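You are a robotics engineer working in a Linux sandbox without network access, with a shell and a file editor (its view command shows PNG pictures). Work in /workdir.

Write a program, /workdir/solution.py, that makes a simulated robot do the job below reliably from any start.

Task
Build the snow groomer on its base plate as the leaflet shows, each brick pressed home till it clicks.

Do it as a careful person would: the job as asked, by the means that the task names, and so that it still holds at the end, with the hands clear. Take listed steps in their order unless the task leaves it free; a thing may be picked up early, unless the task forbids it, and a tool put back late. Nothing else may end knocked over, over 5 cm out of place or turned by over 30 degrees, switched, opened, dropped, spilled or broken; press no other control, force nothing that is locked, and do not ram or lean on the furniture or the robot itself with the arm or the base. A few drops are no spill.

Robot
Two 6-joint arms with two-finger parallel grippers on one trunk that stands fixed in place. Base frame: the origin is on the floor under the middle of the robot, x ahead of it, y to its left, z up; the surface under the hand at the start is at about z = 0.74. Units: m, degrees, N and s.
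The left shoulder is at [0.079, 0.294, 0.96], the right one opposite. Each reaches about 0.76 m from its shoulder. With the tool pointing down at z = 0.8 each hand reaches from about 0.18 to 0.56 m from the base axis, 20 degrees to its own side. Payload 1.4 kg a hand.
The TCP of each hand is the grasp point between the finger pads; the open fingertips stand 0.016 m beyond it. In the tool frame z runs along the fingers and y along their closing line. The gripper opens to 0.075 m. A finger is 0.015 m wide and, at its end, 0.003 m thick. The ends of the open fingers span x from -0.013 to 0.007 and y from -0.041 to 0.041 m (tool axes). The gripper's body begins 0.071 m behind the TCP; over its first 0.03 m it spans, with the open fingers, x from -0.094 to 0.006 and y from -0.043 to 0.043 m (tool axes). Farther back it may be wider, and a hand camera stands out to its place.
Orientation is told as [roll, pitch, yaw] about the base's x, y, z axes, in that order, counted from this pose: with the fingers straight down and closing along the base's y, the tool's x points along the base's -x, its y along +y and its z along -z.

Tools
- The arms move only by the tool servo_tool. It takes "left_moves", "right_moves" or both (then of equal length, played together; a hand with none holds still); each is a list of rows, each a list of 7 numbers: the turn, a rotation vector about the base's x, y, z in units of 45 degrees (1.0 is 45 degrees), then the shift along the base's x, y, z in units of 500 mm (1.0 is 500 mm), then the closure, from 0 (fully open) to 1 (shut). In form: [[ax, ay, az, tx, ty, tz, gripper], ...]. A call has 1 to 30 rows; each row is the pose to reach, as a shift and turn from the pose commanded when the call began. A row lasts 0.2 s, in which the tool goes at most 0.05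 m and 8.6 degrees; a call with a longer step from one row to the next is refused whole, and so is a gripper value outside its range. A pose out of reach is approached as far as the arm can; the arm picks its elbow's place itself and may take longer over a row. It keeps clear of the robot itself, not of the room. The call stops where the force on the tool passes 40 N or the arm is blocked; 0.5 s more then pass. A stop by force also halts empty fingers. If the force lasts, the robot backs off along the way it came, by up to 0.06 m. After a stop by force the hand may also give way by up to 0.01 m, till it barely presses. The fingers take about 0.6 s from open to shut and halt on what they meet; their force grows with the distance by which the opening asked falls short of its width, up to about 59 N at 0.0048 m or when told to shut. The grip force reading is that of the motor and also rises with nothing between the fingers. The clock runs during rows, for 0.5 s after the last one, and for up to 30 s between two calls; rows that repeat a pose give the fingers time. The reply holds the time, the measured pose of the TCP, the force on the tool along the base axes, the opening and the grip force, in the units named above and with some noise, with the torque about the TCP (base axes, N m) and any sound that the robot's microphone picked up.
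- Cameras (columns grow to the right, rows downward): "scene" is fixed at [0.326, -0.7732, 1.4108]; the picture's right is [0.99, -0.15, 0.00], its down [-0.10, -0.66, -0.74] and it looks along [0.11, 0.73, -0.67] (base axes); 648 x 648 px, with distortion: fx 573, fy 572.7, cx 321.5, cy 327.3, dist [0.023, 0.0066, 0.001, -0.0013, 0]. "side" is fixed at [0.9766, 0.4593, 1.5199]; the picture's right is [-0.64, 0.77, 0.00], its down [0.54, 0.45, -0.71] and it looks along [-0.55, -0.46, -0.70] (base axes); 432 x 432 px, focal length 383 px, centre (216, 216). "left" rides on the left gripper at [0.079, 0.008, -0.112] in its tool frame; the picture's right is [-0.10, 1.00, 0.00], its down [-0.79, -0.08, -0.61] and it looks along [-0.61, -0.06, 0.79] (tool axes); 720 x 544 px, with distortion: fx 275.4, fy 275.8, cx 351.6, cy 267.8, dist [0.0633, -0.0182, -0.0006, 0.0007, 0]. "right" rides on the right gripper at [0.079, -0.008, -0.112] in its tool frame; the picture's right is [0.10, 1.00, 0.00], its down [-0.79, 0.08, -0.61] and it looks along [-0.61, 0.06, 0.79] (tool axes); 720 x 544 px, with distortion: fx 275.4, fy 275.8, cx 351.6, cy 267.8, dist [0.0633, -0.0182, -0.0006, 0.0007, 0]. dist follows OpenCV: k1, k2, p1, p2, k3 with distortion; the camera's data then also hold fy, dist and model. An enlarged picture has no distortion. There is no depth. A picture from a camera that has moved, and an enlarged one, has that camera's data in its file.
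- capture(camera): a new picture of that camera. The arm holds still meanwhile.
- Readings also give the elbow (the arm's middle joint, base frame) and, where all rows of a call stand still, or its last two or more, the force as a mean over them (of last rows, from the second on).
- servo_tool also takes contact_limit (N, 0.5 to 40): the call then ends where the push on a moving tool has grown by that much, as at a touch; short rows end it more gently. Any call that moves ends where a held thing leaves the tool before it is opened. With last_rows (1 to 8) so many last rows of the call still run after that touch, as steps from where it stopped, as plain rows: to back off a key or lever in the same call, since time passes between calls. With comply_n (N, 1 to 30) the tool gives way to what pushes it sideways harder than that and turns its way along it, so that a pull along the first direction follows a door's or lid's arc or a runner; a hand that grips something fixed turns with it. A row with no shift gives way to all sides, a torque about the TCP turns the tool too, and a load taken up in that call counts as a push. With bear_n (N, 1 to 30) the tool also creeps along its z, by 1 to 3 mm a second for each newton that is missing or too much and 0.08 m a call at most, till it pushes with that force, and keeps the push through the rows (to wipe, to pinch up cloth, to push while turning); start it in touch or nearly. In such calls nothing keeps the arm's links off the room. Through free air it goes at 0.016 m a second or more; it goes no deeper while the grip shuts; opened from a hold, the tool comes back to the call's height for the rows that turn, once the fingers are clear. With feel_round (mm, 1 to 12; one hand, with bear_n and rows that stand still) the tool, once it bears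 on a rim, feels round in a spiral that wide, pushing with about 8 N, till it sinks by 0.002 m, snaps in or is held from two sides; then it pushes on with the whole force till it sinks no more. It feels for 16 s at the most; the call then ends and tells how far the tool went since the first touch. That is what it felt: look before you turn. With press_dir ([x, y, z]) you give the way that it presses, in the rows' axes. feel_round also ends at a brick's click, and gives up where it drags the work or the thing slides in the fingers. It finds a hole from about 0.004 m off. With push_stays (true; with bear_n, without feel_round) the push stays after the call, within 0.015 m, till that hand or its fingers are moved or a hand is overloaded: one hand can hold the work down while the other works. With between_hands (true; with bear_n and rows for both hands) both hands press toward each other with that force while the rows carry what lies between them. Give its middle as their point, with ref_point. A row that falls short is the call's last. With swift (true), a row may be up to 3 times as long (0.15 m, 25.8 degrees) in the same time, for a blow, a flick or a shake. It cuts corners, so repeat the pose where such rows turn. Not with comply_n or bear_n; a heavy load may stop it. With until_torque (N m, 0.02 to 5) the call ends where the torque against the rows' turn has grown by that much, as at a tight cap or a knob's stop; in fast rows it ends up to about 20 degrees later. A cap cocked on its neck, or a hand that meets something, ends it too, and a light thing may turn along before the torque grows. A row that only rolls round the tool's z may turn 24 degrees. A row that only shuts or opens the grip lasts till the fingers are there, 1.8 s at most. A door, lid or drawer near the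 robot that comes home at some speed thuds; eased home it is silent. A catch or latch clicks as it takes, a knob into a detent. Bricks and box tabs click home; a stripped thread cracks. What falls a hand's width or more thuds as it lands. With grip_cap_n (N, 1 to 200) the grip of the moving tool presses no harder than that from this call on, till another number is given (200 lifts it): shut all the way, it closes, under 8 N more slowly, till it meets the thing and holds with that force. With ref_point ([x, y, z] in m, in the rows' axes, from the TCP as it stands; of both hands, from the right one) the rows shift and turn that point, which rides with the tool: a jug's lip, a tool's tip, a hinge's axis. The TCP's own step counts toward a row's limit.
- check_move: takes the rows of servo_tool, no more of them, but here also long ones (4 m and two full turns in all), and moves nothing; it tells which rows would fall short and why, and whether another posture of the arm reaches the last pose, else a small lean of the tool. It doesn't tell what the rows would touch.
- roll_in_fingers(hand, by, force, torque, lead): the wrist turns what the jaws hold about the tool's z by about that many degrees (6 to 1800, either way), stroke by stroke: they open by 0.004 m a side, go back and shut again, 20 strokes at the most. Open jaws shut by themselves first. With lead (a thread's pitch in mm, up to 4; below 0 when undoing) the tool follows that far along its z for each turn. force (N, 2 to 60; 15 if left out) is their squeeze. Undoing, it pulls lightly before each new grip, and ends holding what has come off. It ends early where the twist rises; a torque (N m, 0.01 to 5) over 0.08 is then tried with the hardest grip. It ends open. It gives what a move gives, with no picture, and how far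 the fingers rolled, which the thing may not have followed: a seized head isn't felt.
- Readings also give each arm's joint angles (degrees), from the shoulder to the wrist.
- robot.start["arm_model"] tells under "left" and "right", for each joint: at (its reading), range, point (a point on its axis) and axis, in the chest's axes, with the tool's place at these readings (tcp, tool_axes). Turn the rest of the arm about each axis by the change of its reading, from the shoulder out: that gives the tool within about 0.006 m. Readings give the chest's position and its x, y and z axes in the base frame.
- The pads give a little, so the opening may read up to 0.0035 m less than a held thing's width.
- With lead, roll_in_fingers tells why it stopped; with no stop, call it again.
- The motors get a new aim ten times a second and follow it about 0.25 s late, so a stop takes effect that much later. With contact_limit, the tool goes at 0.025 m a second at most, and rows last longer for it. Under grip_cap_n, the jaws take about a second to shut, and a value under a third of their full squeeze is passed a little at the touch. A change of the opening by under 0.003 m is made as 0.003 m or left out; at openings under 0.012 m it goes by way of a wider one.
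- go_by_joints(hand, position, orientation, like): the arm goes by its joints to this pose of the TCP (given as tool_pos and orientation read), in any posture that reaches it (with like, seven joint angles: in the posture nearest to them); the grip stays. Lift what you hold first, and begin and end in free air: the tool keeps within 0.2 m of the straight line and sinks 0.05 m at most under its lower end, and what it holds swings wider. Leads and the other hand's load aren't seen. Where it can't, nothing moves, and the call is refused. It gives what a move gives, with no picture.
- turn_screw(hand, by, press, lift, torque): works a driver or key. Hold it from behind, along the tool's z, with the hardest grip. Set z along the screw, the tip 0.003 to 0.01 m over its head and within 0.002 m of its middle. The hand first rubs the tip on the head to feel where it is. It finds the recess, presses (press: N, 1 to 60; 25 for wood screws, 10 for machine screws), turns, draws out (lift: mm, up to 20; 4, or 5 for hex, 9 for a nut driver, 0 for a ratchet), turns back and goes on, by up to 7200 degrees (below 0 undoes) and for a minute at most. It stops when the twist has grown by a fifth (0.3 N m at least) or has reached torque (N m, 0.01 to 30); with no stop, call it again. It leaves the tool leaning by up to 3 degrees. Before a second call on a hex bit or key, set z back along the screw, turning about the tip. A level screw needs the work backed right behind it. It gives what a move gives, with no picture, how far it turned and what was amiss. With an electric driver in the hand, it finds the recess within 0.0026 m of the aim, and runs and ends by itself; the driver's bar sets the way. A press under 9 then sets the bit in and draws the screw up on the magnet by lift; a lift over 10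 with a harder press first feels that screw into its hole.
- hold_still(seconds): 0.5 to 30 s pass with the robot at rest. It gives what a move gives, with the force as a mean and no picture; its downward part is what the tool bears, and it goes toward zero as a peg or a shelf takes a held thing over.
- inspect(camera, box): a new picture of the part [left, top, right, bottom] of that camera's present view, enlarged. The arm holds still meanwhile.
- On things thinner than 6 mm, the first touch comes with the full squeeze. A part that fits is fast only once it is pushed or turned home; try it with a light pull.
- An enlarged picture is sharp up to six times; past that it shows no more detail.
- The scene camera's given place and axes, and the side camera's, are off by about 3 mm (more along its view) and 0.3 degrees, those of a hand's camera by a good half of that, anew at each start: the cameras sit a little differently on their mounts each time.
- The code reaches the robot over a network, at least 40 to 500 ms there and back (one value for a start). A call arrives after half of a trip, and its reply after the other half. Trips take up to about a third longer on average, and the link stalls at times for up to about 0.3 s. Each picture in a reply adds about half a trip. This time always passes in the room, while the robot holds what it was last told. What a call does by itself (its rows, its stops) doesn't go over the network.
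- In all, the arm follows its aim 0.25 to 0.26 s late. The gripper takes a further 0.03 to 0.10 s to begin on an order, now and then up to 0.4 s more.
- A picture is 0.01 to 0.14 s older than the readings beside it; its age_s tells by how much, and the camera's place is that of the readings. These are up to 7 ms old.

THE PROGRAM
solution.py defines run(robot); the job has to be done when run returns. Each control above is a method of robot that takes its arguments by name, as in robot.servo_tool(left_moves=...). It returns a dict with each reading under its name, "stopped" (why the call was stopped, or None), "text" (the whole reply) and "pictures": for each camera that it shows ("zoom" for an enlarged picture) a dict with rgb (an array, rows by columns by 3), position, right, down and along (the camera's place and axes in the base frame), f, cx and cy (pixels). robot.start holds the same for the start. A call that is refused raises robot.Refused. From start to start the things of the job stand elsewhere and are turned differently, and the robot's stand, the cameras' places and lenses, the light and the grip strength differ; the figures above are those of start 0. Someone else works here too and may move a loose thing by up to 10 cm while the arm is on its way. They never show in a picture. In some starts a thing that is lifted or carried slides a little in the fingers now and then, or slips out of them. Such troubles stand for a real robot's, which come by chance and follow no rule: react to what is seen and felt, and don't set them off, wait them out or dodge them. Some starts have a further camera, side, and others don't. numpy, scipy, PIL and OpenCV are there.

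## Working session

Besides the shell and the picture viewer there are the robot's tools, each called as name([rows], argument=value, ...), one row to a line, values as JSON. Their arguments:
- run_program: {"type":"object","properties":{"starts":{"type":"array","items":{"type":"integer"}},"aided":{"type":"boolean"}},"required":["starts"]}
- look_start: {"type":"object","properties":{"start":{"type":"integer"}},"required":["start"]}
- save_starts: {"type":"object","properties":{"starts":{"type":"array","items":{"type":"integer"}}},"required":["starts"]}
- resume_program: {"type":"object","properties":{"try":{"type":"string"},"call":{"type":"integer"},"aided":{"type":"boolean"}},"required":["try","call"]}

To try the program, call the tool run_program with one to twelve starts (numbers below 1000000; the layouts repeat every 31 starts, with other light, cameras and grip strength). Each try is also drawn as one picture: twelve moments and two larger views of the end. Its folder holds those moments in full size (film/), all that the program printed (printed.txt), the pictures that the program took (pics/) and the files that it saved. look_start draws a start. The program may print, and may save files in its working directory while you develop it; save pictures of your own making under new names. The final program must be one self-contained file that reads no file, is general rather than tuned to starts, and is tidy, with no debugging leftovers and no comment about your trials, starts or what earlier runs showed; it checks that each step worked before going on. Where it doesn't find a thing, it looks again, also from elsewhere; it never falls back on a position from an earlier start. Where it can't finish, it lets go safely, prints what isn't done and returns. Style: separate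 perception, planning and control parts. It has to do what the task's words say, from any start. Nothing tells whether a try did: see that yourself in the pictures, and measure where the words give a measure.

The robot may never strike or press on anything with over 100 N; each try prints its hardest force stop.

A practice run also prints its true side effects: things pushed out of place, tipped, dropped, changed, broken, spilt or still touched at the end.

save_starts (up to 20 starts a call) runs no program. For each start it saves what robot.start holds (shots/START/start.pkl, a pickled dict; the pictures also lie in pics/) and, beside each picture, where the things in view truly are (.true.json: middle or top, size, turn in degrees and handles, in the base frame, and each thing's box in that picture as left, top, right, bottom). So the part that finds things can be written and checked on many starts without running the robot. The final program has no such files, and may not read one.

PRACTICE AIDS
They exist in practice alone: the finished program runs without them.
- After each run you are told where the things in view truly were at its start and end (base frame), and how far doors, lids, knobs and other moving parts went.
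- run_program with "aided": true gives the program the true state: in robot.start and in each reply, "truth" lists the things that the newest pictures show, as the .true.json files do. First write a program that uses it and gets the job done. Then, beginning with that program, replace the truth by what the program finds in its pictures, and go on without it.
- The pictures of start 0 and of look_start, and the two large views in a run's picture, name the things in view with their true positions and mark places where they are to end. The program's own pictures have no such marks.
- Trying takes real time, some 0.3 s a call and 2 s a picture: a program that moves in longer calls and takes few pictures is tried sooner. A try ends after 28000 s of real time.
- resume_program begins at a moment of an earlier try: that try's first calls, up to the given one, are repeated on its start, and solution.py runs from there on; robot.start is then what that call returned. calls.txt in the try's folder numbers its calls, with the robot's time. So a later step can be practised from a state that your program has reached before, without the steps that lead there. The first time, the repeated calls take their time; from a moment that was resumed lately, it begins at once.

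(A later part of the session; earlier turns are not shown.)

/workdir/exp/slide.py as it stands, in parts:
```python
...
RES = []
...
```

```bash
cd /workdir; cat src/g_grasps.py
```

```text
# ======================================================================================
# Planning: how to hold a brick
# ======================================================================================

TILTS = (-30, -20, -10, 0, 10, 20, 30, 35, 40, 45, 50, 55)
PAD = box_points((-0.0075, 0, TIP - 0.03), (0.007, 0, TIP), 0.001)
STUD_PAIR = PITCH + 2 * STUD_RADIUS


@dataclass(eq=False)
class Grasp:
    pose: np.ndarray            # the tool in the brick's frame once the fingers are shut
    approach: np.ndarray        # the same before they shut; a brick that is taken askew turns in them
    width: float
    opening: float
    cost: float
    pressing: float             # the further cost of pressing the brick home with it
    touch: bool                 # the fingertips are set down on a face before they shut

    @property
    def bearing(self):
        return tuple(np.round(self.approach[:3, :3], 2).flat)

    @property
    def release(self):
        return min(self.opening, self.width + 0.006)


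def finger_pose(tilt, low, top):
    """The tool with its lowest corner at `low` and the part of its pads below `top` centred on the origin."""
    rotation = tool_rotation(0, np.radians(tilt))
    pad = PAD @ rotation.T
    z = low - pad[:, 2].min()
    return frame((-pad[pad[:, 2] + z <= top, 0].mean(), 0, z), rotation)


def make_grasp(heading, place, tilt, low, top, width, spare, cost, pressing, touch, skew=0):
    centre, fingers = upright(0, 0, 0, heading) @ frame((*place, 0)), finger_pose(tilt, low, top)
    opening = min(OPEN, width / np.cos(skew) + 0.02 * abs(np.tan(skew)) + spare)
    pressing += 0.5 * (tilt / 10) ** 2 + 3 * (abs(tilt) > 20) if abs(tilt) <= 30 else np.inf
    return Grasp(centre @ fingers, centre @ upright(0, 0, 0, skew) @ fingers, width, opening,
                 cost + (tilt / 40) ** 2, pressing, touch)


def far_grasps(shape, heading, length, width, top):
    """Grasps for a brick at the end of the arm's reach: by its near end, or askew."""
    cost, least = 0.5 * (width > 0.05) + (top < shape.height), 0.003 if top > LIP else 0.0015
    tall = top > LIP and (shape.form != "slope" or np.cos(heading) > 0.5)
    for tilt, low in [(45, least), (50, least), (53, least)] + ([(56, 0.009)] if tall else []):
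        tips = apply(finger_pose(tilt, low, top), PAD)
        ahead = tips[tips[:, 2] <= top, 0].max()
        end = 0.006 if shape.form == "round" else 0.012 - length / 2
        yield make_grasp(heading, (end - ahead, 0), tilt, low, top, width, 0.02, cost + 1.2, np.inf, False)
        for skew in np.radians([-30, -15, 15, 30]) if width < 0.05 and shape.form != "round" else ():
            along = min(0, end + width / 2 * abs(np.tan(skew)) + 0.003 - ahead)
            yield make_grasp(heading, (along, 0), tilt, low, top, width, 0.014, cost + 2 + 4 * abs(skew), np.inf, False, skew)


def side_grasps(shape):
    for heading in np.arange(0, 2 * np.pi - 0.01, np.pi / (6 if shape.form == "round" else 2)):
        lengthwise = abs(np.cos(heading)) > 0.5
        length, width = 2 * (shape.half if lengthwise else shape.half[::-1])
        top = LIP if shape.form == "slope" and not lengthwise else shape.height
        if width > OPEN - 0.008:
            continue
        ends = [0] + [side * (length / 2 - 0.012) for side in (-1, 1) if length > 0.05]
        for tilt, low, along, spare in itertools.product(TILTS, (0.004, 0.0085) if top > LIP else (0.0015,), ends, (0.02, 0.01)):
            cost = 0.4 * (spare < 0.015) + 0.5 * (width > 0.05) + 0.2 * (low > 0.005) + 20 * abs(along) + (top < shape.height)
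            pressing = np.inf if along or top < shape.height else 0
            yield make_grasp(heading, (along, 0), tilt, low, top, width, spare, cost, pressing, False)
        yield from far_grasps(shape, heading, length, width, top)


def stud_grasps(shape):
    """Grasps across two rows of studs: upright fingers span two studs of each row, tilted ones take one."""
    for heading in np.arange(4) * np.pi / 2:
        studs = np.round(apply(upright(0, 0, 0, -heading), shape.studs)[:, :2], 4)
        columns, rows = np.unique(studs[:, 0]), np.unique(studs[:, 1])
        for tilt in TILTS:
            stops = columns if abs(tilt) > 10 else (columns[1:] + columns[:-1]) / 2
            for place in itertools.product(stops, (rows[1:] + rows[:-1]) / 2):
                off = np.linalg.norm(place)
                if shape is BASE_PLATE or off < 0.02:
                    yield make_grasp(heading, place, tilt, shape.height, shape.height + STUD_HEIGHT, STUD_PAIR, 0.004,
                                     1.5 + 10 * off + 2 * (len(rows) > 2), 0 if off < 0.001 else np.inf, True)


def pinches(shape):
    """Grasps by the nearest stud alone, which reach farthest of all."""
    for heading, tilt in itertools.product(np.radians(np.arange(0, 360, 15)), (53, 56.5, 59.5)):
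        stud = min(apply(upright(0, 0, 0, -heading), shape.studs)[:, :2], key=lambda stud: stud[0])
        yield make_grasp(heading, stud, tilt, shape.height, shape.height + STUD_HEIGHT, 2 * STUD_RADIUS, 0.0045, 8, np.inf, True)


@functools.lru_cache(None)
def grasps_of(shape):
    found = [] if shape is BASE_PLATE else [*side_grasps(shape), *pinches(shape)]
    found += stud_grasps(shape) if shape in (BASE_PLATE, RED_2X6, RED_PLATE) else ()
    return [grasp for grasp in found if apply(grasp.pose, HAND)[:, 2].min() > 0.008]


@functools.lru_cache(None)
def pokes_at(seat):
    """Ways to press on a built brick, in the plate's frame, with a fingertip on each of two studs.

    Fingers that are as far apart as the studs can't wedge between them."""
    studs, top = seat.shape.studs[:, :2], seat.shape.height + STUD_HEIGHT
    pairs = [(a, b) for a, b in itertools.permutations(studs, 2) if np.linalg.norm(a - b) < 1.1 * PITCH]
    pokes, opening = [], (PITCH - FINGER[0, 3]) * bool(pairs)
    for a, b in pairs or [(way, -way) for way in outward(np.arange(4) * np.pi / 2)[:, :2]]:
        spot = seat.pose @ upright(*(a + b) / 2, 0, np.arctan2(*(b - a)[::-1]) + np.pi / 2)
        for tilt in (-10, 0, 10, 20, 30):
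            pose = spot @ finger_pose(tilt, top, top + 0.002)
            pokes.append(Grasp(pose, pose, opening, opening, (tilt / 20) ** 2, 0, True))
    return pokes


def reach_margin(arm, poses):
    """How far these poses, and those a little over them, are from the ends of the arm's reach."""
    return np.minimum(arm.margin(poses), arm.margin(raised(poses, 0.04)))


def reach_cost(arm, poses):
    margin = reach_margin(arm, poses)
    return np.where(margin > 3.5, (np.maximum(18 - margin, 0) / 8) ** 2, np.inf)


def spare_room(blocks, pose, grasp, opening):
    """For each thing, how much more room it leaves the hand than that needs; the need grows away from the tips."""
    points = hand_points(grasp.width, opening)
    need = 0.001 + 0.05 * (TIP - points[:, 2:])
    room = blocks.room(apply(raised(pose, 0.0015 * grasp.touch), points)) - need
    return room.min(0).reshape(-1, 2).min(1)


def crowding(spare):
    return float(((0.01 - spare.clip(0, 0.01)) / 0.01).max(initial=0) ** 2) * 2


@functools.lru_cache(None)
def built_before(seat):
    return Blocks(alone(BASE_PLATE) + [(s.shape, s.pose) for s in LEAFLET[:LEAFLET.index(seat)]])


@functools.lru_cache(None)
def seat_grasps(seat):
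    """The grasps that can press a brick home at this seat, as (grasp, the brick's place on the plate, cost)."""
    found = []
    for grasp in grasps_of(seat.shape):
        for place in seat.pose @ seat.shape.turns if np.isfinite(grasp.pressing) else ():
            spare = spare_room(built_before(seat), place @ grasp.pose, grasp, grasp.release).min()
            if spare > 0:
                found.append((grasp, place, grasp.pressing + 0.7 * (1 - min(spare / 0.002, 1))))
    return found


def one_per_bearing(options, bearing, cost):
    """The cheapest of the options for each bearing, cheapest first."""
    best = {}
    for option in sorted(options, key=cost):
        best.setdefault(bearing(option), option)
    return list(best.values())


# ======================================================================================
# Planning: what to do next
# ======================================================================================

RELAY = 3.0     # the cost of setting a brick down and taking it up again


@dataclass(eq=False)
class Hold:
    """A way to take a thing; the bricks in `blockers` have to be moved first."""
    cost: float
    arm: ArmModel
    grasp: Grasp
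    blockers: list = field(default_factory=list)


@dataclass
class Step:
    """Take the brick to the goal: a pose on the table or, with a seat, on the plate. With no brick, drag the plate."""
    cost: float
    hold: Hold
    brick: Brick
    goal: np.ndarray
    seat: Seat = None


def cheapest(steps):
    return min(filter(None, steps), key=lambda step: step.cost, default=None)


def plate_path(start, goal, count):
    """Poses from the start to one goal or to each of a stack of them."""
    goal = np.asarray(goal)[..., None, :, :]
    share = np.linspace(0, 1, count)
    yaw = yaw_of(start) + share * wrap(np.arctan2(goal[..., 1, 0], goal[..., 0, 0]) - yaw_of(start))
    return level_poses(start[:3, 3] + share[:, None] * (goal - start)[..., :3, 3], yaw)


def level_poses(positions, yaws):
    positions, yaws = np.broadcast_arrays(positions, np.asarray(yaws)[..., None])
    poses = np.zeros(positions.shape[:-1] + (4, 4))
    poses[..., 0, 0] = poses[..., 1, 1] = np.cos(yaws[..., 0])
    poses[..., 1, 0], poses[..., 0, 1] = np.sin(yaws[..., 0]), -np.sin(yaws[..., 0])
    poses[..., :3, 3], poses[..., 2, 2], poses[..., 3, 3] = positions, 1, 1
    return poses


def carried(poses, points):
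    """The points as they lie for each pose of a stack."""
    return points @ np.swapaxes(poses[..., :3, :3], -1, -2) + poses[..., None, :3, 3]


class Planner:
    """Chooses the next step: bring the plate within reach, clear a brick away, bring one nearer or build it in."""

    YAWS = np.radians(np.arange(0, 360, 15))

    def __init__(self, arms, world):
        self.arms, self.world = arms, world
        self.site = None        # where the plate is to be dragged
        self.arrived = False    # it has been there
        self.shunned = {}       # further costs of bearings that failed, by (arm, shape, bearing)
        self.bad_spots = NO_POINTS    # where a brick couldn't be set down

    def shun(self, step):
        key = (step.hold.arm, step.brick and step.brick.shape, step.hold.grasp.bearing)
        self.shunned[key] = self.shunned.get(key, 0) + 1.0

    def next_step(self):
        """The next step, or None if there is no way on."""
        step = None
        if self.site is not None and (self.at_site() or not self.arrived):
            step = self.step_for_site()
        if step is None:
            self.site, self.arrived = self.choose_site(), False
            step = None if self.site is None else self.step_for_site()
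        return step

    def at_site(self):
        return (gap(self.site, self.world.plate) < (0.015, 0.15)).all()

    def step_for_site(self):
        world = self.world
        for brick in world.loose:
            if brick.astray:
                return self.unblocked(self.clear(brick))
        if not self.at_site():
            return self.toward_site()
        self.site, self.arrived = world.plate, True
        seat = world.to_build()[0]
        steps = [self.fetch(brick, seat) for brick in world.loose if brick.shape is seat.shape]
        return self.unblocked(cheapest(steps))

    def spots(self, step):
        axes = [np.arange(low, high, step) for low, high in WORK_AREA.T]
        return np.stack(np.meshgrid(*axes, [self.world.table], indexing="ij"), -1).reshape(-1, 3)

    def distance(self, points):
        """From the nearest arm's base."""
        return np.min([np.linalg.norm(points[..., :2] - arm.base, axis=-1) for arm in self.arms], axis=0)

    # ---- the plate

    def building_cost(self, plates):
        total = np.zeros(len(plates))
        for seat in self.world.to_build():
            alive, best = np.flatnonzero(np.isfinite(total)), np.full(len(plates), np.inf)
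            options = [option for option in seat_grasps(seat) if np.allclose(option[1], seat.pose)]
            for grasp, place, cost in one_per_bearing(options, lambda o: o[0].bearing, lambda o: o[0].cost + o[2]):
                for arm in self.arms:
                    near = alive[(np.linalg.norm(plates[alive, :2, 3] - arm.base, axis=1) < 0.62)
                                 & (best[alive] > grasp.cost + cost)]
                    best[near] = np.minimum(best[near], grasp.cost + cost + reach_cost(arm, plates[near] @ place @ grasp.pose))
            total += best
        return total

    def in_the_way(self, sites):
        """For each site, which loose bricks the plate would come too near on its way there."""
        paths, found = plate_path(self.world.plate, sites, 7), []
        for brick in self.world.loose:
            points = apply(brick.pose, brick.shape.corners[::1 + 3 * (brick.shape.form == "round")])
            local = (np.r_[points, [points.mean(0)]] - paths[..., None, :3, 3]) @ paths[..., :3, :3]
            apart = np.linalg.norm((abs(local[..., :2]) - BASE_PLATE.half).clip(0), axis=-1).min(-1)
            found.append(apart.min(-1) < np.minimum(0.02, apart[..., 0] - 0.003))
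        return np.array(found, bool).reshape(-1, len(sites)).T

    def choose_site(self):
        """The pose of the plate that weighs easy building best against the work of getting it there."""
        plate, spots = self.world.plate, self.spots(0.02)
        spots = spots[(np.linalg.norm(spots - plate[:3, 3], axis=1) < 0.35) & (self.distance(spots) < 0.56)
                      & (self.world.mat.depth(spots) > BASE_PLATE.half[1])]
        sites = level_poses(spots[:, None], self.YAWS).reshape(-1, 4, 4)
        sites = sites[abs(wrap(np.arctan2(sites[:, 1, 0], sites[:, 0, 0]) - yaw_of(plate))) < np.radians(95)]
        depth = self.world.mat.depth(carried(plate_path(plate, sites, 7), footing(BASE_PLATE)[::8])).min(-1)
        sites = np.r_[[plate], sites[(depth[:, -1] > 0.012) & (depth.min(1) >= np.minimum(0.01, depth[:, 0] - 0.004))]]
        swing = np.linalg.norm((sites - plate)[:, :3, 0], axis=1)
        cost = 10 * np.linalg.norm((sites - plate)[:, :3, 3], axis=1) + swing + 0.6 * RELAY * self.in_the_way(sites).sum(1)
        cost[1:] += RELAY
        ends = [np.eye(4)] + [upright(0, 0, 0, np.pi)] * (not self.world.built)
        costs = np.array([cost + self.building_cost(sites @ end) for end in ends])
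        end, index = np.unravel_index(costs.argmin(), costs.shape)
        self.world.plate = plate @ ends[end]
        return sites[index] @ ends[end] if np.isfinite(costs.min()) else None

    def swept(self):
        """Points that the plate will pass over."""
        points = box_points((*-BASE_PLATE.half, 0), (*BASE_PLATE.half, 0), 0.025)
        return carried(plate_path(self.world.plate, self.site, 7), points).reshape(-1, 3)

    def toward_site(self):
        world = self.world
        bricks = list(itertools.compress(world.loose, self.in_the_way(self.site[None])[0]))
        if bricks:
            return self.unblocked(cheapest(map(self.clear, bricks)))
        path, grasps, options = plate_path(world.plate, self.site, 9), grasps_of(BASE_PLATE), []
        for arm in self.arms:
            costs = np.maximum.accumulate(reach_cost(arm, path @ np.array([g.pose for g in grasps])[:, None]), axis=1)
            for grasp, cost in zip(grasps, costs):
                last = np.isfinite(cost).sum() - 1
                if last > 1:
                    options.append((cost[last] + grasp.cost + 3 * (len(path) - 1 - last)
                                    + self.shunned.get((arm, None, grasp.bearing), 0), arm, grasp, last))
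        built, loose = Blocks(world.model()[1:]), Blocks(world.bricks())
        for cost, arm, grasp, last in sorted(options, key=lambda option: option[0]):
            if spare_room(built, grasp.pose, grasp, grasp.opening).min(initial=1) > 0.003 and all(
                    spare_room(loose, pose @ grasp.pose, grasp, grasp.opening).min(initial=1) > 0.003 for pose in path[:last + 1]):
                return Step(cost, Hold(cost, arm, grasp), None, path[last])

    # ---- the bricks

    def obstacles(self, brick):
        """Blocks for all other things, and a function that turns the room among them into a cost and blockers."""
        blocks, others = Blocks(self.world.things(brick)), [b for b in self.world.loose if b is not brick]
        fixed = len(self.world.model())

        def judge(pose, grasp, opening, among=slice(None)):
            spare = spare_room(blocks, pose, grasp, opening)
            blockers = list(itertools.compress(others, spare[fixed:] < 0.001))
            if spare[:fixed][among].min(initial=1) < 0:
                return np.inf, []
            return crowding(np.r_[spare[:fixed][among], spare[fixed:]]) + 1.5 * RELAY * len(blockers), blockers

        return blocks, judge

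    def holds(self, brick):
        grasps, judge, found = grasps_of(brick.shape), self.obstacles(brick)[1], []
        poses = brick.pose @ np.array([grasp.approach for grasp in grasps])
        for arm in self.arms:
            for grasp, pose, cost in zip(grasps, poses, reach_cost(arm, poses)):
                if np.isfinite(cost):
                    more, blockers = judge(pose, grasp, grasp.opening)
                    cost += more + grasp.cost + self.shunned.get((arm, brick.shape, grasp.bearing), 0)
                    found += [Hold(cost, arm, grasp, blockers)] * bool(np.isfinite(cost))
        return found

    def seatings(self, seat):
        """The ways to press a brick home with the plate at its site: (cost, place) by (arm, grasp)."""
        options, found = seat_grasps(seat), {}
        poses = self.site @ np.array([place @ grasp.pose for grasp, place, _ in options])
        for arm in self.arms:
            for (grasp, place, cost), more in zip(options, reach_cost(arm, poses)):
                if cost + more < found.get((arm, grasp), [np.inf])[0]:
                    found[arm, grasp] = cost + more, place
        return found

    def fetch(self, brick, seat):
        """The brick's next step on its way to the seat."""
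        holds, seatings, steps = self.holds(brick), self.seatings(seat), []
        judge = self.obstacles(brick)[1]
        for hold in holds:
            if (hold.arm, hold.grasp) in seatings:
                cost, place = seatings[hold.arm, hold.grasp]
                more, blockers = judge(self.site @ place @ hold.grasp.pose, hold.grasp, hold.grasp.release, slice(0))
                both = Hold(hold.cost, hold.arm, hold.grasp, hold.blockers + blockers)
                steps.append(Step(hold.cost + cost + more, both, brick, place, seat))
        if min([step.cost for step in steps], default=np.inf) > RELAY:
            steps.append(self.relay(brick, holds, seatings, NO_POINTS))
        return cheapest(steps)

    def clear(self, brick, keep_out=NO_POINTS, holds=None):
        """A step that takes the brick off the plate's way and the given points, to where it is handy later."""
        seat = next(seat for seat in self.world.to_build() if seat.shape is brick.shape)
        return self.relay(brick, holds or self.holds(brick), self.seatings(seat), keep_out, haste=0.3)

    def unblocked(self, step, keep_out=NO_POINTS, depth=3):
        """The step itself, or one that moves a brick that is in its way."""
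        if not step or not step.hold.blockers:
            return step
        grasp, poses = step.hold.grasp, [step.brick.pose] + ([self.site @ step.goal] if step.seat else [])
        points = np.vstack([apply(pose @ grasp.approach, hand_points(grasp.width, grasp.opening)) for pose in poses])
        keep_out = np.r_[keep_out, points[points[:, 2] < self.world.table + 0.045]]
        steps = [self.clear(brick, keep_out) for brick in step.hold.blockers] if depth else []
        return self.unblocked(cheapest(steps), keep_out, depth - 1)

    def free_spots(self, brick, blocks, keep_out):
        """Spots on the mat with room for the brick, and what their crowding costs."""
        spots = self.spots(0.02)
        spots = spots[(self.world.mat.depth(spots) > brick.shape.radius + 0.012) & (self.distance(spots) < 0.6)]
        taken = np.r_[keep_out, self.bad_spots, self.swept()]
        apart = np.minimum(blocks.beside(spots).min(1),
                           np.linalg.norm(spots[:, None, :2] - taken[:, :2], axis=2).min(1) - 0.015) - brick.shape.radius
        free = apart > 0.012
        return spots[free], 2 * (1 - np.minimum(apart[free] / 0.045, 1)) ** 2

    def relay(self, brick, holds, seatings, keep_out, haste=1.0):
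        """The best step that sets the brick down elsewhere; `haste` weighs how handy it then lies for its seat."""
        blocks, judge = self.obstacles(brick)
        spots, crowded = self.free_spots(brick, blocks, keep_out)
        poses = level_poses(spots[:, None], self.YAWS).reshape(-1, 4, 4)
        finals = one_per_bearing(seatings, lambda key: (key[0], key[1].bearing), lambda key: seatings[key][0] + key[1].cost)
        if not len(poses) or not finals:
            return None
        onward = 2.5 * RELAY + 40 * np.maximum(np.linalg.norm(poses[:, :2, 3] - finals[0][0].base, axis=1) - 0.42, 0)
        after = np.full(len(poses), -1)
        for index, (arm, grasp) in enumerate(finals[:40]):
            least = seatings[arm, grasp][0] + grasp.cost
            near = np.flatnonzero((np.linalg.norm(poses[:, :2, 3] - arm.base, axis=1) < 0.62) & (onward > least))
            cost = least + reach_cost(arm, poses[near] @ grasp.pose)
            after[near[cost < onward[near]]] = index
            onward[near] = np.minimum(onward[near], cost)
        base = RELAY + haste * onward + np.repeat(crowded, len(self.YAWS)) + 2 * np.linalg.norm((poses - brick.pose)[:, :2, 3], axis=1)
        best = None
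        for hold in one_per_bearing(holds, lambda h: (h.arm, h.grasp.bearing), lambda h: h.cost)[:30]:
            near = np.flatnonzero((np.linalg.norm(poses[:, :2, 3] - hold.arm.base, axis=1) < 0.62)
                                  & (base + hold.cost < (best.cost if best else np.inf)))
            costs = base[near] + hold.cost + reach_cost(hold.arm, poses[near] @ hold.grasp.pose)
            for cost, index in sorted(zip(costs, near))[:40]:
                if cost >= (best.cost if best else np.inf):
                    break
                more, blockers = judge(poses[index] @ hold.grasp.pose, hold.grasp, hold.grasp.opening)
                if after[index] >= 0:
                    grasp = finals[after[index]][1]
                    more += haste * judge(poses[index] @ grasp.pose, grasp, grasp.opening)[0]
                if not blockers and cost + more < (best.cost if best else np.inf):
                    best = Step(cost + more, hold, brick, poses[index])
        return best

    def set_aside(self, brick, hold):
        """A step that sets down the brick that is in a hand."""
        if self.site is None:
            self.site = self.choose_site()
        return None if self.site is None else self.clear(brick, holds=[hold])

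    def tamps(self, seat):
        """The best ways to press on a built brick near its middle and toward each of its sides."""
        blocks, plate = Blocks(self.world.things(seat)), self.world.plate
        free = [poke for poke in pokes_at(seat) if spare_room(blocks, plate @ poke.pose, poke, poke.opening).min() > 0]
        holds = [Hold(poke.cost + reach_cost(arm, plate @ poke.pose), arm, poke) for poke in free for arm in self.arms]
        holds, found = [hold for hold in holds if np.isfinite(hold.cost)], []
        for spot in apply(seat.pose, np.c_[[[0, 0], [1, 0], [-1, 0], [0, 1], [0, -1]] * seat.shape.half, [0] * 5]):
            best = min(holds, default=None,
                       key=lambda hold: hold.cost + 300 * np.linalg.norm(apply(hold.grasp.pose, [0, 0, TIP])[:2] - spot[:2]))
            found += [best] * (best is not None and best not in found)
        return found
```

```bash
cd /workdir; cat src/f_plan.py; cat exp/slide.py; cat dev/trace.py
```

```text
# ======================================================================================
# Planning: what is where, and how much room it leaves
# ======================================================================================

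@dataclass(eq=False)
class Brick:
    shape: Shape
    pose: np.ndarray
    shades: list = field(default_factory=list)
    astray: bool = False        # it doesn't stand upright on the mat


class Mat:
    """The part of the table that has been seen to be bare mat, with the holes that things make filled in."""

    CELL = 0.005

    def __init__(self):
        axes = [np.arange(low, high, self.CELL) for low, high in WORK_AREA.T]
        self.cells = np.stack(np.meshgrid(*axes, indexing="ij"), -1)
        self.seen = np.zeros(self.cells.shape[:2], bool)
        self.inset = np.zeros(self.seen.shape)

    def add(self, view, colours, table):
        points = np.dstack([self.cells, np.full(self.seen.shape, table)])
        pixels = view.project(points)
        self.seen |= morph(view.inside(pixels) & view.at(colours.mat, pixels), cv2.MORPH_OPEN, 3)
        whole = morph(np.pad(self.seen, 40), cv2.MORPH_CLOSE, 0.17 / self.CELL)
        self.inset = cv2.distanceTransform(whole.astype(np.uint8), cv2.DIST_L2, 5)[40:-40, 40:-40] * self.CELL

    def depth(self, points):
        """How far inside the mat's edge the points are."""
        index = np.round((points[..., :2] - WORK_AREA[0]) / self.CELL).astype(int).clip(0, np.array(self.seen.shape) - 1)
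        return self.inset[index[..., 0], index[..., 1]]


class World:
    """What the robot knows of the table and the things on it."""

    def __init__(self):
        self.table, self.mat = TABLE, Mat()
        self.plate, self.plate_lost = None, False
        self.loose, self.built, self.in_hand = [], [], None
        self.dropped = []       # bricks that got away, with the poses that they last had

    def model(self, without=None):
        """The plate and what is built on it, in the plate's frame."""
        return alone(BASE_PLATE) + [(seat.shape, seat.pose) for seat in self.built if seat is not without]

    def bricks(self, without=None):
        return [(brick.shape, brick.pose) for brick in self.loose if brick is not without]

    def things(self, without=None):
        model = [] if self.plate is None else [(shape, self.plate @ pose) for shape, pose in self.model(without)]
        return model + self.bricks(without)

    def to_build(self):
        return [seat for seat in LEAFLET if seat not in self.built]

    def missing(self):
        """The shapes that are still needed and whose places aren't known."""
        shapes = [seat.shape for seat in self.to_build()]
        for brick in filter(None, self.loose + [self.in_hand]):
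            shapes.remove(brick.shape)
        return shapes

    def add(self, finds):
        """Takes in the finds that stand for missing bricks, best first."""
        for find in sorted(finds, key=lambda find: -find.score):
            fitting = [shape for shape in self.missing() if alike(shape, find.shape)]
            if fitting and all(gap(brick.pose, find.pose)[0] > 0.014 for brick in self.loose):
                self.loose.append(Brick(fitting[0], self.level(find.pose), [find.shade]))
        self.name_by_shade()

    def lookalikes(self):
        """The loose bricks that only their shade tells apart."""
        return [brick for brick in self.loose if alike(brick.shape, GREY_2X4)]

    def name_by_shade(self):
        bricks = self.lookalikes()
        shapes = [shape for shape in self.missing() + [brick.shape for brick in bricks] if alike(shape, GREY_2X4)]
        if bricks:
            misfit = np.subtract.outer([np.median(b.shades) for b in bricks], [SHADES[s.colour] for s in shapes]) ** 2
            for i, j in zip(*linear_sum_assignment(misfit * [[min(len(b.shades), 5)] for b in bricks])):
                bricks[i].shape = shapes[j]

    def level(self, pose):
        """The pose as it must be for a thing that stands on the table."""
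        return upright(*pose[:2, 3], self.table, yaw_of(pose))

    def bears(self, shape, pose):
        """Whether a brick with this pose would rest on the table or on something that stands there."""
        points = apply(pose, shape.points[shape.on_body])
        return -0.003 < max(Blocks(self.things()).lift(points, 1e-4), self.table - points[:, 2].min()) < 0.007

    def place(self, brick, pose):
        """Notes where a brick lies."""
        corners = apply(inv(self.plate) @ pose, brick.shape.corners)
        brick.astray = tilt_of(pose) > 0.12 or (abs(corners[:, :2]) < BASE_PLATE.half - 0.003).all(1).any()
        brick.pose = pose if brick.astray else self.level(pose)


class Blocks:
    """Upright boxes that stand for things, two for each: one for its body and one for its studs."""

    def __init__(self, things):
        rows = []
        for shape, pose in things:
            if tilt_of(pose) < 0.08:
                low, high = shape.studs.min(0), shape.studs.max(0)
                x, y, top = apply(pose, (low + high) / 2)
                rows.append([*pose[:2, 3], yaw_of(pose), *shape.half, top])
                rows.append([x, y, yaw_of(pose), *((high - low)[:2] / 2 + STUD_RADIUS), top + STUD_HEIGHT])
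            else:
                points = apply(pose, shape.outline)
                centre, sides, angle = cv2.minAreaRect(points[:, :2].astype(np.float32))
                rows += [[*centre, np.radians(angle), sides[0] / 2, sides[1] / 2, points[:, 2].max()]] * 2
        rows = np.array(rows).reshape(-1, 6)
        self.centre, self.yaw, self.half, self.top = rows[:, :2], rows[:, 2], rows[:, 3:5], rows[:, 5]

    def beside(self, points):
        """The level distance from each point to each box."""
        x, y = np.moveaxis(points[..., None, :2] - self.centre, -1, 0)
        cos, sin = np.cos(self.yaw), np.sin(self.yaw)
        return np.hypot(np.maximum(abs(x * cos + y * sin) - self.half[:, 0], 0),
                        np.maximum(abs(y * cos - x * sin) - self.half[:, 1], 0))

    def room(self, points):
        """The distance, sideways or upward, from each point to each box."""
        return np.maximum(self.beside(points), points[..., 2:] - self.top)

    def lift(self, points, aside):
        """How far the points have to rise to be over every box that is within `aside` of them."""
        return np.where(self.beside(points) < aside, self.top - points[:, 2:], -1).max(initial=-1)


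@functools.lru_cache(None)
def footing(shape):
    """Points all round the underside of a shape."""
    return shape.points[shape.on_body & (shape.points[:, 2] < 0.001)][::2]


def route(arm, start, goal, points, world, over):
    """Poses that take the hand up, across and down; `points` ride with the tool and pass over all things."""
    ends = arm.joints(np.array([start, goal]))
    if np.isnan(ends).any():
        return [goal]
    count = 1 + int(max(gap(start, goal)[0] / 0.025, np.degrees(abs(ends[1] - ends[0]).max()) / 6))
    blocks, poses, needed = Blocks(world.things()), [], world.table + BRICK + STUD_HEIGHT + over
    for share in np.linspace(0, 1, count + 1):
        pose = arm.forward(ends[0] + share * (ends[1] - ends[0]))
        pose[2, 3] = start[2, 3] + share * (goal - start)[2, 3]
        swept = apply(pose, points)
        poses.append((pose, swept[:, 2].min()))
        needed = max(needed, swept[:, 2].min() + blocks.lift(swept, 0.02) + over)
    across = [within_reach(arm, raised(pose, max(0, needed - lowest))) for pose, lowest in poses]
    return across[:1] + across + across[-1:] + [goal]


def within_reach(arm, pose):
    """The pose itself, or the nearest one toward the arm's base that the arm reaches."""
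    inward = unit(np.r_[arm.base - pose[:2, 3], 0])
    for distance in np.arange(0, 0.05, 0.004):
        if arm.margin(shifted(pose, inward * distance)) > 0:
            return shifted(pose, inward * distance)
    return pose


def stance(arm, azimuth, radius, height, tilt, spin=0):
    """A tool pose given round the arm's base; angles in degrees."""
    azimuth, tilt, spin = np.radians([azimuth, tilt, spin])
    position = np.r_[arm.base + radius * np.array([np.cos(azimuth), np.sin(azimuth)]), TABLE + height]
    return frame(position, tool_rotation(azimuth, tilt) @ turn(UP * spin))


def calibration_poses(arm, plate, count):
    """Poses of widely differing joint angles from which the hand's camera has a clear view of the plate."""
    inward = -np.sign(arm.base[1])
    poses = np.array([stance(arm, inward * azimuth, *rest) for azimuth in (-25, 0, 20, 40)
                      for rest in itertools.product((0.22, 0.33, 0.44), (0.14, 0.24), (-15, 5, 25, 45), range(-90, 91, 30))])
    corners, good = apply(plate, BASE_PLATE.corners), []
    for pose in poses[arm.margin(poses) > 10]:
        camera = pose @ arm.true_mount
        x, y, z = apply(inv(camera), corners).T
        sight = camera[:3, 3] - plate[:3, 3]
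        if (z > 0.05).all() and (abs(x / z) < 1.0).all() and (abs(y / z + 0.5) < 0.33).all() \
                and unit(sight)[2] > 0.4 and apply(pose, HAND)[:, 2].min() > TABLE + 0.12:
            good.append(pose)
    if not good:
        return []
    joints = arm.joints(np.array(good)) * [1, 1, 1, 1, 1, 0.4]
    chosen = [int(np.argmin([np.linalg.norm((pose - plate)[:3, 3]) for pose in good]))]
    while len(chosen) < min(count, len(good)):
        chosen.append(int(np.linalg.norm(joints[:, None] - joints[chosen], axis=2).min(1).argmax()))
    return [good[i] for i in sorted(chosen, key=lambda i: joints[i, 5])]


# ---- experiment: light landing and sliding on the studs
RES = []
_rng = np.random.default_rng(int(time.time() * 1e3) % 100000)

def _land(self, error, aside, depth):
    hand, lead = self.hand, 0.0
    radial = unit(np.r_[self.brick[:2, 3] - hand.model.base, 0])
    out = unit(radial @ (self.plate @ self.place)[:3, :3] * [1, 1, 0])
    for look in range(1, 5):
        move, height = self.correction(error, aside, out), error[2, 3]
        self.touching = look == 4 or look > 1 and not move.any()
        move[:3] += out * (lead - (error[:3, 3] - aside) @ out)
        move[2] = (STUD_HEIGHT - depth if self.touching else np.clip(height, self.HOVER - 0.001, self.HOVER + 0.002)) - height
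        goal = self.plate @ self.place @ displaced(error, move) @ inv(self.load.held)
        hand.checked(hand.move(goal, row_shift=0.004))
        if self.touching:
            return out, error, move, lead
        error = self.measure()
        lead = (lead + (hand.pose - goal)[:3, 3] @ radial) * look / (look + 1)

def _snap(self):
    e = self.measure(along=True)
    return dict(e=e, plate=self.plate.copy(), F=self.hand.force, M=np.array(self.hand.reading('wrist_torque')), tool=self.hand.pose, q=self.hand.q)

_engage = Insertion.engage
def engage(self):
    hand = self.hand
    error = self.measure()
    for trial in range(9):
        depth = (0.0015, 0.003, 0.0045)[trial % 3]
        aside = 0.0012 * outward(np.float64(_rng.uniform(0, 6.283)))
        out, e0, move, lead = _land(self, error, aside, depth)
        snaps = [_snap(self)]
        for k in range(2):
            e = snaps[-1]['e']
            miss = e[:3, 3] * [1, 1, 0]
            if np.linalg.norm(miss) < 0.0005:
                break
            shift = (self.plate @ self.place)[:3, :3] @ (-miss - unit(miss) * 0.0022) * [1, 1, 0]
            hand.checked(hand.move(shifted(hand.pose, shift), row_shift=0.0008))
            snaps.append(_snap(self))
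        RES.append(dict(shape=self.seat.shape.name, depth=depth, aside=aside, out=out, e0=e0, move=move, lead=lead, snaps=snaps))
        pickle.dump(RES, open('slide.pkl', 'wb'))
        hand.checked(hand.move(raised(hand.pose, depth + 0.0035)))
        self.touching = False
        error = self.measure(along=True)
        RES[-1]['after'] = error
        if error[2, 3] < 0.0045 and self.offset(error) < 0.0005:
            say('CAUGHT')
            hand.checked(hand.move(raised(hand.pose, -depth - 0.0045)))
            self.touching = True
            self.push(FIRM + HARD[:1])
            return True
    return _engage(self)
Insertion.engage = engage
_to_build = World.to_build
_plan = Job.plan
class Enough(Exception): pass
def plan(self):
    if len(self.world.built) >= 3: raise Enough
    return _plan(self)
Job.plan = plan
_run2 = run
def run(robot):
    try: _run2(robot)
    except Enough: pass


# ---- dev-only tracing (appended to the solution in practice builds)
import pickle, time, traceback, resource
TRACE = open('trace.txt', 'w') if __name__ != 'offline' else None
LOG = []
def say(*a):
    print('[%d]' % (len(LOG) - 1), *a, file=TRACE, flush=True)
def fmt(T, n=1): return ' '.join('%.*f' % (n, x) for x in np.r_[T[:3, 3] * 1e3, np.degrees(rotvec(T))])
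def tilt_name(g): return '%d/%d%s%s' % (round(np.degrees(np.arcsin(np.clip(-g.pose[2, 0], -1, 1)))), round(g.width * 1e3), 't' * g.touch, 'k' * (not np.allclose(g.pose, g.approach)))
def wrap_method(cls, name, before=None, after=None):
    old = getattr(cls, name) if cls else globals()[name]
    def new(*a, **k):
        if before: before(*a, **k)
        r = old(*a, **k)
        if after: after(r, *a, **k)
        return r
    if cls: setattr(cls, name, new)
    else: globals()[name] = new
def _strip(r): return {k: ({c: {x: y for x, y in p.items() if x != 'rgb'} for c, p in v.items()} if k == 'pictures' else v) for k, v in r.items()}
def _logged(r, self, name, **a):
    LOG.append((name, a, _strip(r)))
    if len(LOG) % 100 == 0: pickle.dump(LOG, open('log.pkl', 'wb'))
    extra = [x[:110] for x in r['text'].split('\n') if not x.startswith(('left_', 'right_', 'chest', 'time_s', 'right joints', 'left joints', 'taken', 'stops so far', 'stopped in')) and 'has an f, cx' not in x]
    if extra or r['stopped']: say('      ~', {k: v for k, v in a.items() if 'moves' not in k and k != 'press_dir'}, (r['stopped'] or '').split('hand): ')[-1].split('; the comm')[0].replace('the force on the tool changed by as much as was asked', 'contact'), *extra)
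wrap_method(Link, '__init__', after=lambda r, self, robot: LOG.append(('start', {}, _strip(robot.start))))
wrap_method(Link, 'call', after=_logged)
wrap_method(Job, 'carry_out', before=lambda self, s: say('STEP', 'drag' if s.brick is None else ('BUILD ' if s.seat else 'relay ') + s.brick.shape.name, [h.name for h in self.hands if h.model is s.hold.arm][0], tilt_name(s.hold.grasp), 'cost %.1f' % s.cost, 'from', np.round((s.brick.pose if s.brick else self.world.plate)[:2, 3], 3), 'to', np.round(s.goal[:2, 3], 3), 't=%.0f' % self.hands[0].link.readings['time_s']))
wrap_method(None, 'fit_near', after=lambda r, view, shape, pose, span, others: say('   near %.2f' % r[1], fmt(inv(pose) @ r[0])))
wrap_method(None, 'fit_held', after=lambda r, view, shape, held, sure: say('   held %.2f' % r[1], fmt(inv(held) @ r[0])))
_sc = [0]
wrap_method(None, 'fit_model', after=lambda r, view, parts, poses, others=(), span=.006: (_sc.__setitem__(0, r[1]), (span > .004 or r[1] < .6) and say('   model %.2f' % r[1], fmt(inv(poses[0]) @ r[0]))))
wrap_method(Insertion, 'measure', after=lambda r, self, span=0, along=0: say('   E' + 'w' * (span > .004), fmt(r), '| off %.2f' % (1e3 * self.offset(r)), 'sc %.2f %.2f' % (self.load.score, _sc[0]), 'F', *self.hand.force))
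wrap_method(Arm, 'bear', after=lambda r, self, force, rows, **k: k and say('   feel', 'F', *self.force, 'dt %.1f' % (r['time_s'] - [x[2]['time_s'] for x in LOG[:-1] if 'time_s' in x[2]][-1])))
wrap_method(Arm, 'press', after=lambda r, self, force, point: say('   press %.0f' % force, 'F', *self.force, 'T', *self.reading('wrist_torque')))
wrap_method(Hand, 'take', after=lambda r, self, pose, grasp, locate: say('   shut %.1f' % (self.opening * 1e3), fmt(inv(grasp.pose) @ inv(r))))
wrap_method(Hand, 'tamp', before=lambda self, poke: say('TAMP', self.name, (poke.pose[:3, 3] * 1e3).round(), tilt_name(poke)), after=lambda r, self, poke: say('   short', self.unclicked))
wrap_method(None, 'elsewhere', after=lambda r, view, shape, pose, others: say('   seat', shape, r is not None and fmt(inv(pose) @ r)))
wrap_method(None, 'scatter', after=lambda r, *a: say('   scatter %.1f' % (r * 1e3)))
wrap_method(None, 'find_strays', after=lambda r, view, shape, last, world: say('STRAY', shape, [('%.2f' % x.score, fmt(inv(last) @ x.pose), world.bears(shape, x.pose)) for x in r[:4]]))
wrap_method(Job, 'finish', after=lambda r, self: say('FINISH built', len(self.world.built), 'home', self.active.link.bricks_home, 't=%.0f' % self.active.link.readings['time_s'], 'plate', fmt(self.world.plate)))
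wrap_method(Insertion, 'run', after=lambda r, self: say('   DONE short', len(self.world.built) - self.hand.link.bricks_home, 'q', np.degrees(self.hand.q).round()))
wrap_method(World, 'add', after=lambda r, self, finds: say('   found', ', '.join('%s %.2f/%.1f' % (f.shape.name.replace(' brick', ''), f.score, f.shade) for f in finds), '| missing', len(self.missing())))
wrap_method(Job, 'calibrate', after=lambda r, self: [say('CAL', h.name, np.degrees(h.model.values[:9]).round(1).tolist(), (h.model.values[9:] * 1e3).round(1).tolist(), 'tips', h.model.tips is not None, 'table %.4f' % self.world.table) for h in self.hands])
wrap_method(Job, 'compare_shades', after=lambda r, self, views: [say('SHADE', b.shape.colour, b.pose[:2, 3].round(2), '%.2f' % np.median(b.shades), *np.sort(b.shades).round(1)) for b in self.world.lookalikes()])
wrap_method(Mishap, '__init__', before=lambda self, *a: say('MISHAP', *a))
_run = run
def run(robot):
    t = time.process_time()
    try:
        _run(robot)
    except Exception:
        say(traceback.format_exc()); raise
    finally:
        say('END cpu %.0f' % (time.process_time() - t), 'MB', resource.getrusage(0).ru_maxrss // 1000)
        pickle.dump(LOG, open('log.pkl', 'wb'))
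```

```bash
cd /workdir; ls runs | tail -20; ls dev exp; cat dev/load.py; cat > /tmp/sl.py <<'E'
import pickle,glob,numpy as np,sys
from scipy.spatial.transform import Rotation as R
np.set_printoptions(precision=1,suppress=True,linewidth=200)
def f(T): return ' '.join('%5.1f'%x for x in np.r_[T[:3,3]*1e3,np.degrees(R.from_matrix(T[:3,:3]).as_rotvec())])
for d in sorted(glob.glob('runs/029_*')):
    try: RES=pickle.load(open(d+'/slide.pkl','rb'))
    except Exception as e: print(d,e); continue
    print(d)
    for r in RES:
        s=r['snaps']
        line='%-10s d%.1f '%(r['shape'][:10],r['depth']*1e3)
        for i,x in enumerate(s):
            mv=0 if i==0 else np.linalg.norm((x['plate']-s[i-1]['plate'])[:2,3])*1e3
            line+='| %5.1f %5.1f z%4.1f F%4.1f pm%3.1f '%(*(x['e'][:3,3]*1e3),x['F'][2],mv)
        if 'after' in r: line+=' -> '+f(r['after'])[:18]
        print(line)
E
python /tmp/sl.py | head -130
```

```text
025_start117
026_start100
026_start102
027_start124
027_start125
027_start126
027_start127
027_start128
027_start129
027_start130
027_start131
028_start1
028_start3
028_start4
028_start5
028_start7
029_start1
029_start3
029_start4
029_start5
dev:
build.sh
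calfit.py
capture.py
cmd.py
collect.py
far.py
fits.py
hyst.py
lag.py
landings.py
layouts.py
load.py
logs.py
misses.py
mosaic.py
moves.py
pics.py
plot.py
rect.py
replay.py
seated.py
sheet.py
show.sh
stats.py
sub.py
test_plan.py
test_survey.py
tools.py
trace.py
x_feel.py
x_search.py
x_var.py

exp:
cal0.py
cal2.py
common.py
comp.py
dimdata.pkl
e1.py
e2.py
e3.py
e4.py
e5.py
fing.py
fit0.pkl
fit0.py
hyst.py
lib0.py
slide.py
small.py
stretch.py
t1.py
t2.py
t3.py
t4.py
import glob as _g
for _f in sorted(_g.glob('/workdir/src/*.py'))+['/workdir/dev/tools.py']:
    exec(compile(open(_f).read(),_f,'exec'))
np.set_printoptions(suppress=True,linewidth=200)
runs/029_start1
grey 2x4 b d1.5 |  -0.7  -1.4 z 4.2 F 2.1 pm0.0 |  -0.6  -1.1 z 4.2 F 3.2 pm1.9 |  -0.5  -1.0 z 4.2 F 4.6 pm2.0  ->  -0.7   0.8   5.0 
grey 2x4 b d3.0 |  -0.1  -0.7 z 4.9 F 1.1 pm0.0 |  -0.1  -0.1 z 3.2 F 1.3 pm0.8  ->  -0.1  -0.1   3.4 
yellow 2x4 d1.5 |   2.2  -0.7 z 4.3 F 1.5 pm0.0 |   2.1  -0.6 z 4.6 F 3.5 pm1.5 |   1.4   0.1 z 4.8 F 2.2 pm1.4  ->  -2.8   5.8   4.5 
yellow 2x4 d3.0 |  -0.2  -1.2 z 4.2 F 6.1 pm0.0 |  -0.2  -1.1 z 4.3 F 7.6 pm1.8 |  -0.3  -1.1 z 4.6 F 8.9 pm0.7  ->  -0.4   1.7   4.3 
yellow 2x4 d4.5 |   0.3   1.3 z 4.2 F 5.6 pm0.0 |   0.4   1.0 z 4.2 F 3.9 pm1.3 |   0.2   0.9 z 4.1 F 6.4 pm1.5  ->  -0.5   0.2   5.8 
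yellow 2x4 d1.5 |  -1.4  -2.1 z 5.4 F 0.6 pm0.0 |  -1.1  -1.0 z 4.4 F 2.4 pm1.0 |   0.2   0.0 z 3.4 F 0.2 pm3.5  ->   0.2   0.0   3.5 
black 2x2  d1.5 |   0.1   1.3 z 4.4 F 1.1 pm0.0 |   0.6  -2.1 z 4.2 F 1.1 pm0.3 |   0.6  -2.2 z 4.4 F 1.4 pm0.8  ->  -1.0   2.1   5.9 
black 2x2  d3.0 |   0.6   0.8 z 5.2 F 1.8 pm0.0 |   0.8  -0.6 z 4.5 F 0.4 pm2.3 |   0.8  -0.7 z 4.5 F 2.0 pm0.4  ->  -1.0   1.2   6.5 
black 2x2  d4.5 |  -0.4  -1.3 z 4.5 F 5.8 pm0.0 |  -0.3  -1.3 z 4.7 F 6.2 pm1.0 |  -0.3  -1.3 z 4.8 F 8.0 pm1.0  ->  -2.0   4.4   5.4 
black 2x2  d1.5 |  -0.4   2.6 z 4.3 F 2.7 pm0.0 |   0.1  -0.1 z 3.5 F 1.9 pm1.0 
runs/029_start3
grey 2x4 b d1.5 |  -1.1   1.0 z 4.3 F 2.6 pm0.0 |  -1.1   1.0 z 4.2 F 2.7 pm3.1 |   1.8  -0.8 z 4.1 F 1.8 pm0.5  ->   2.9  -0.3   6.3 
grey 2x4 b d3.0 |  -1.1  -0.3 z 4.1 F 0.3 pm0.0 |   0.5   0.4 z 3.9 F 0.9 pm1.3 |  -0.0   0.1 z 3.3 F 2.9 pm0.3  ->   0.0   0.1   3.3 
yellow 2x4 d1.5 |  -1.6   0.2 z 4.0 F 4.1 pm0.0 |  -1.4   0.2 z 4.0 F 1.8 pm2.4 |   2.3  -0.0 z 3.9 F 1.1 pm0.1  ->   2.2  -0.8   4.5 
yellow 2x4 d3.0 |  -0.9   0.8 z 5.0 F-0.4 pm0.0 |  -1.3  -0.5 z 4.0 F 0.8 pm1.7 |   1.3   1.5 z 4.8 F 0.7 pm0.7  ->   1.1   0.1   8.0 
yellow 2x4 d4.5 |   1.8  -0.5 z 4.1 F 4.2 pm0.0 |   0.2  -0.1 z 4.0 F 0.7 pm2.0  ->  -0.3  -1.2   6.3 
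yellow 2x4 d1.5 |  -1.6  -0.6 z 5.6 F 0.5 pm0.0 |   0.7   1.5 z 4.3 F 0.6 pm0.6 |   0.8  -0.2 z 4.0 F-0.9 pm0.9  ->   0.3  -2.4   6.5 
yellow 2x4 d3.0 |   0.4  -0.1 z 3.2 F 2.4 pm0.0  ->   0.4  -0.1   3.2 
black 2x2  d1.5 |   0.3   1.3 z 4.7 F 0.3 pm0.0 |  -0.1  -0.2 z 3.3 F 0.7 pm0.9 
runs/029_start4
grey 2x4 b d1.5 |  -0.5   0.2 z 4.1 F 0.8 pm0.0 |  -0.1  -0.1 z 3.4 F 2.7 pm1.3  ->  -0.1  -0.1   3.5 
yellow 2x4 d1.5 |  -0.3   0.7 z 4.4 F-1.0 pm0.0 |   2.0  -2.3 z 5.3 F 0.6 pm0.4 |   0.2  -0.0 z 3.3 F 1.1 pm0.3  ->   0.3  -0.0   3.5 
black 2x2  d1.5 |  -1.5  -0.2 z 4.1 F 4.2 pm0.0 |  -1.5  -0.1 z 4.2 F 3.2 pm2.3 |   0.2   0.1 z 3.6 F 1.7 pm0.4 
runs/029_start5
grey 2x4 b d1.5 |   0.3   0.8 z 4.6 F 1.1 pm0.0 |   0.2  -0.0 z 3.3 F 1.7 pm0.6  ->   0.2  -0.0   3.3 
yellow 2x4 d1.5 |  -1.6  -1.1 z 4.2 F 1.6 pm0.0 |  -0.9   0.0 z 4.4 F 1.6 pm2.3 |   1.2   1.0 z 4.4 F 4.0 pm0.3  ->   1.9   0.2   5.2 
yellow 2x4 d3.0 |   0.1   0.0 z 3.6 F 2.3 pm0.0  ->   0.1   0.0   3.7 
black 2x2  d1.5 |   2.7  -0.2 z 3.9 F 6.5 pm0.0 |   1.8  -0.2 z 3.9 F 5.4 pm2.7 |   0.3   0.0 z 3.1 F 1.5 pm4.1 
```

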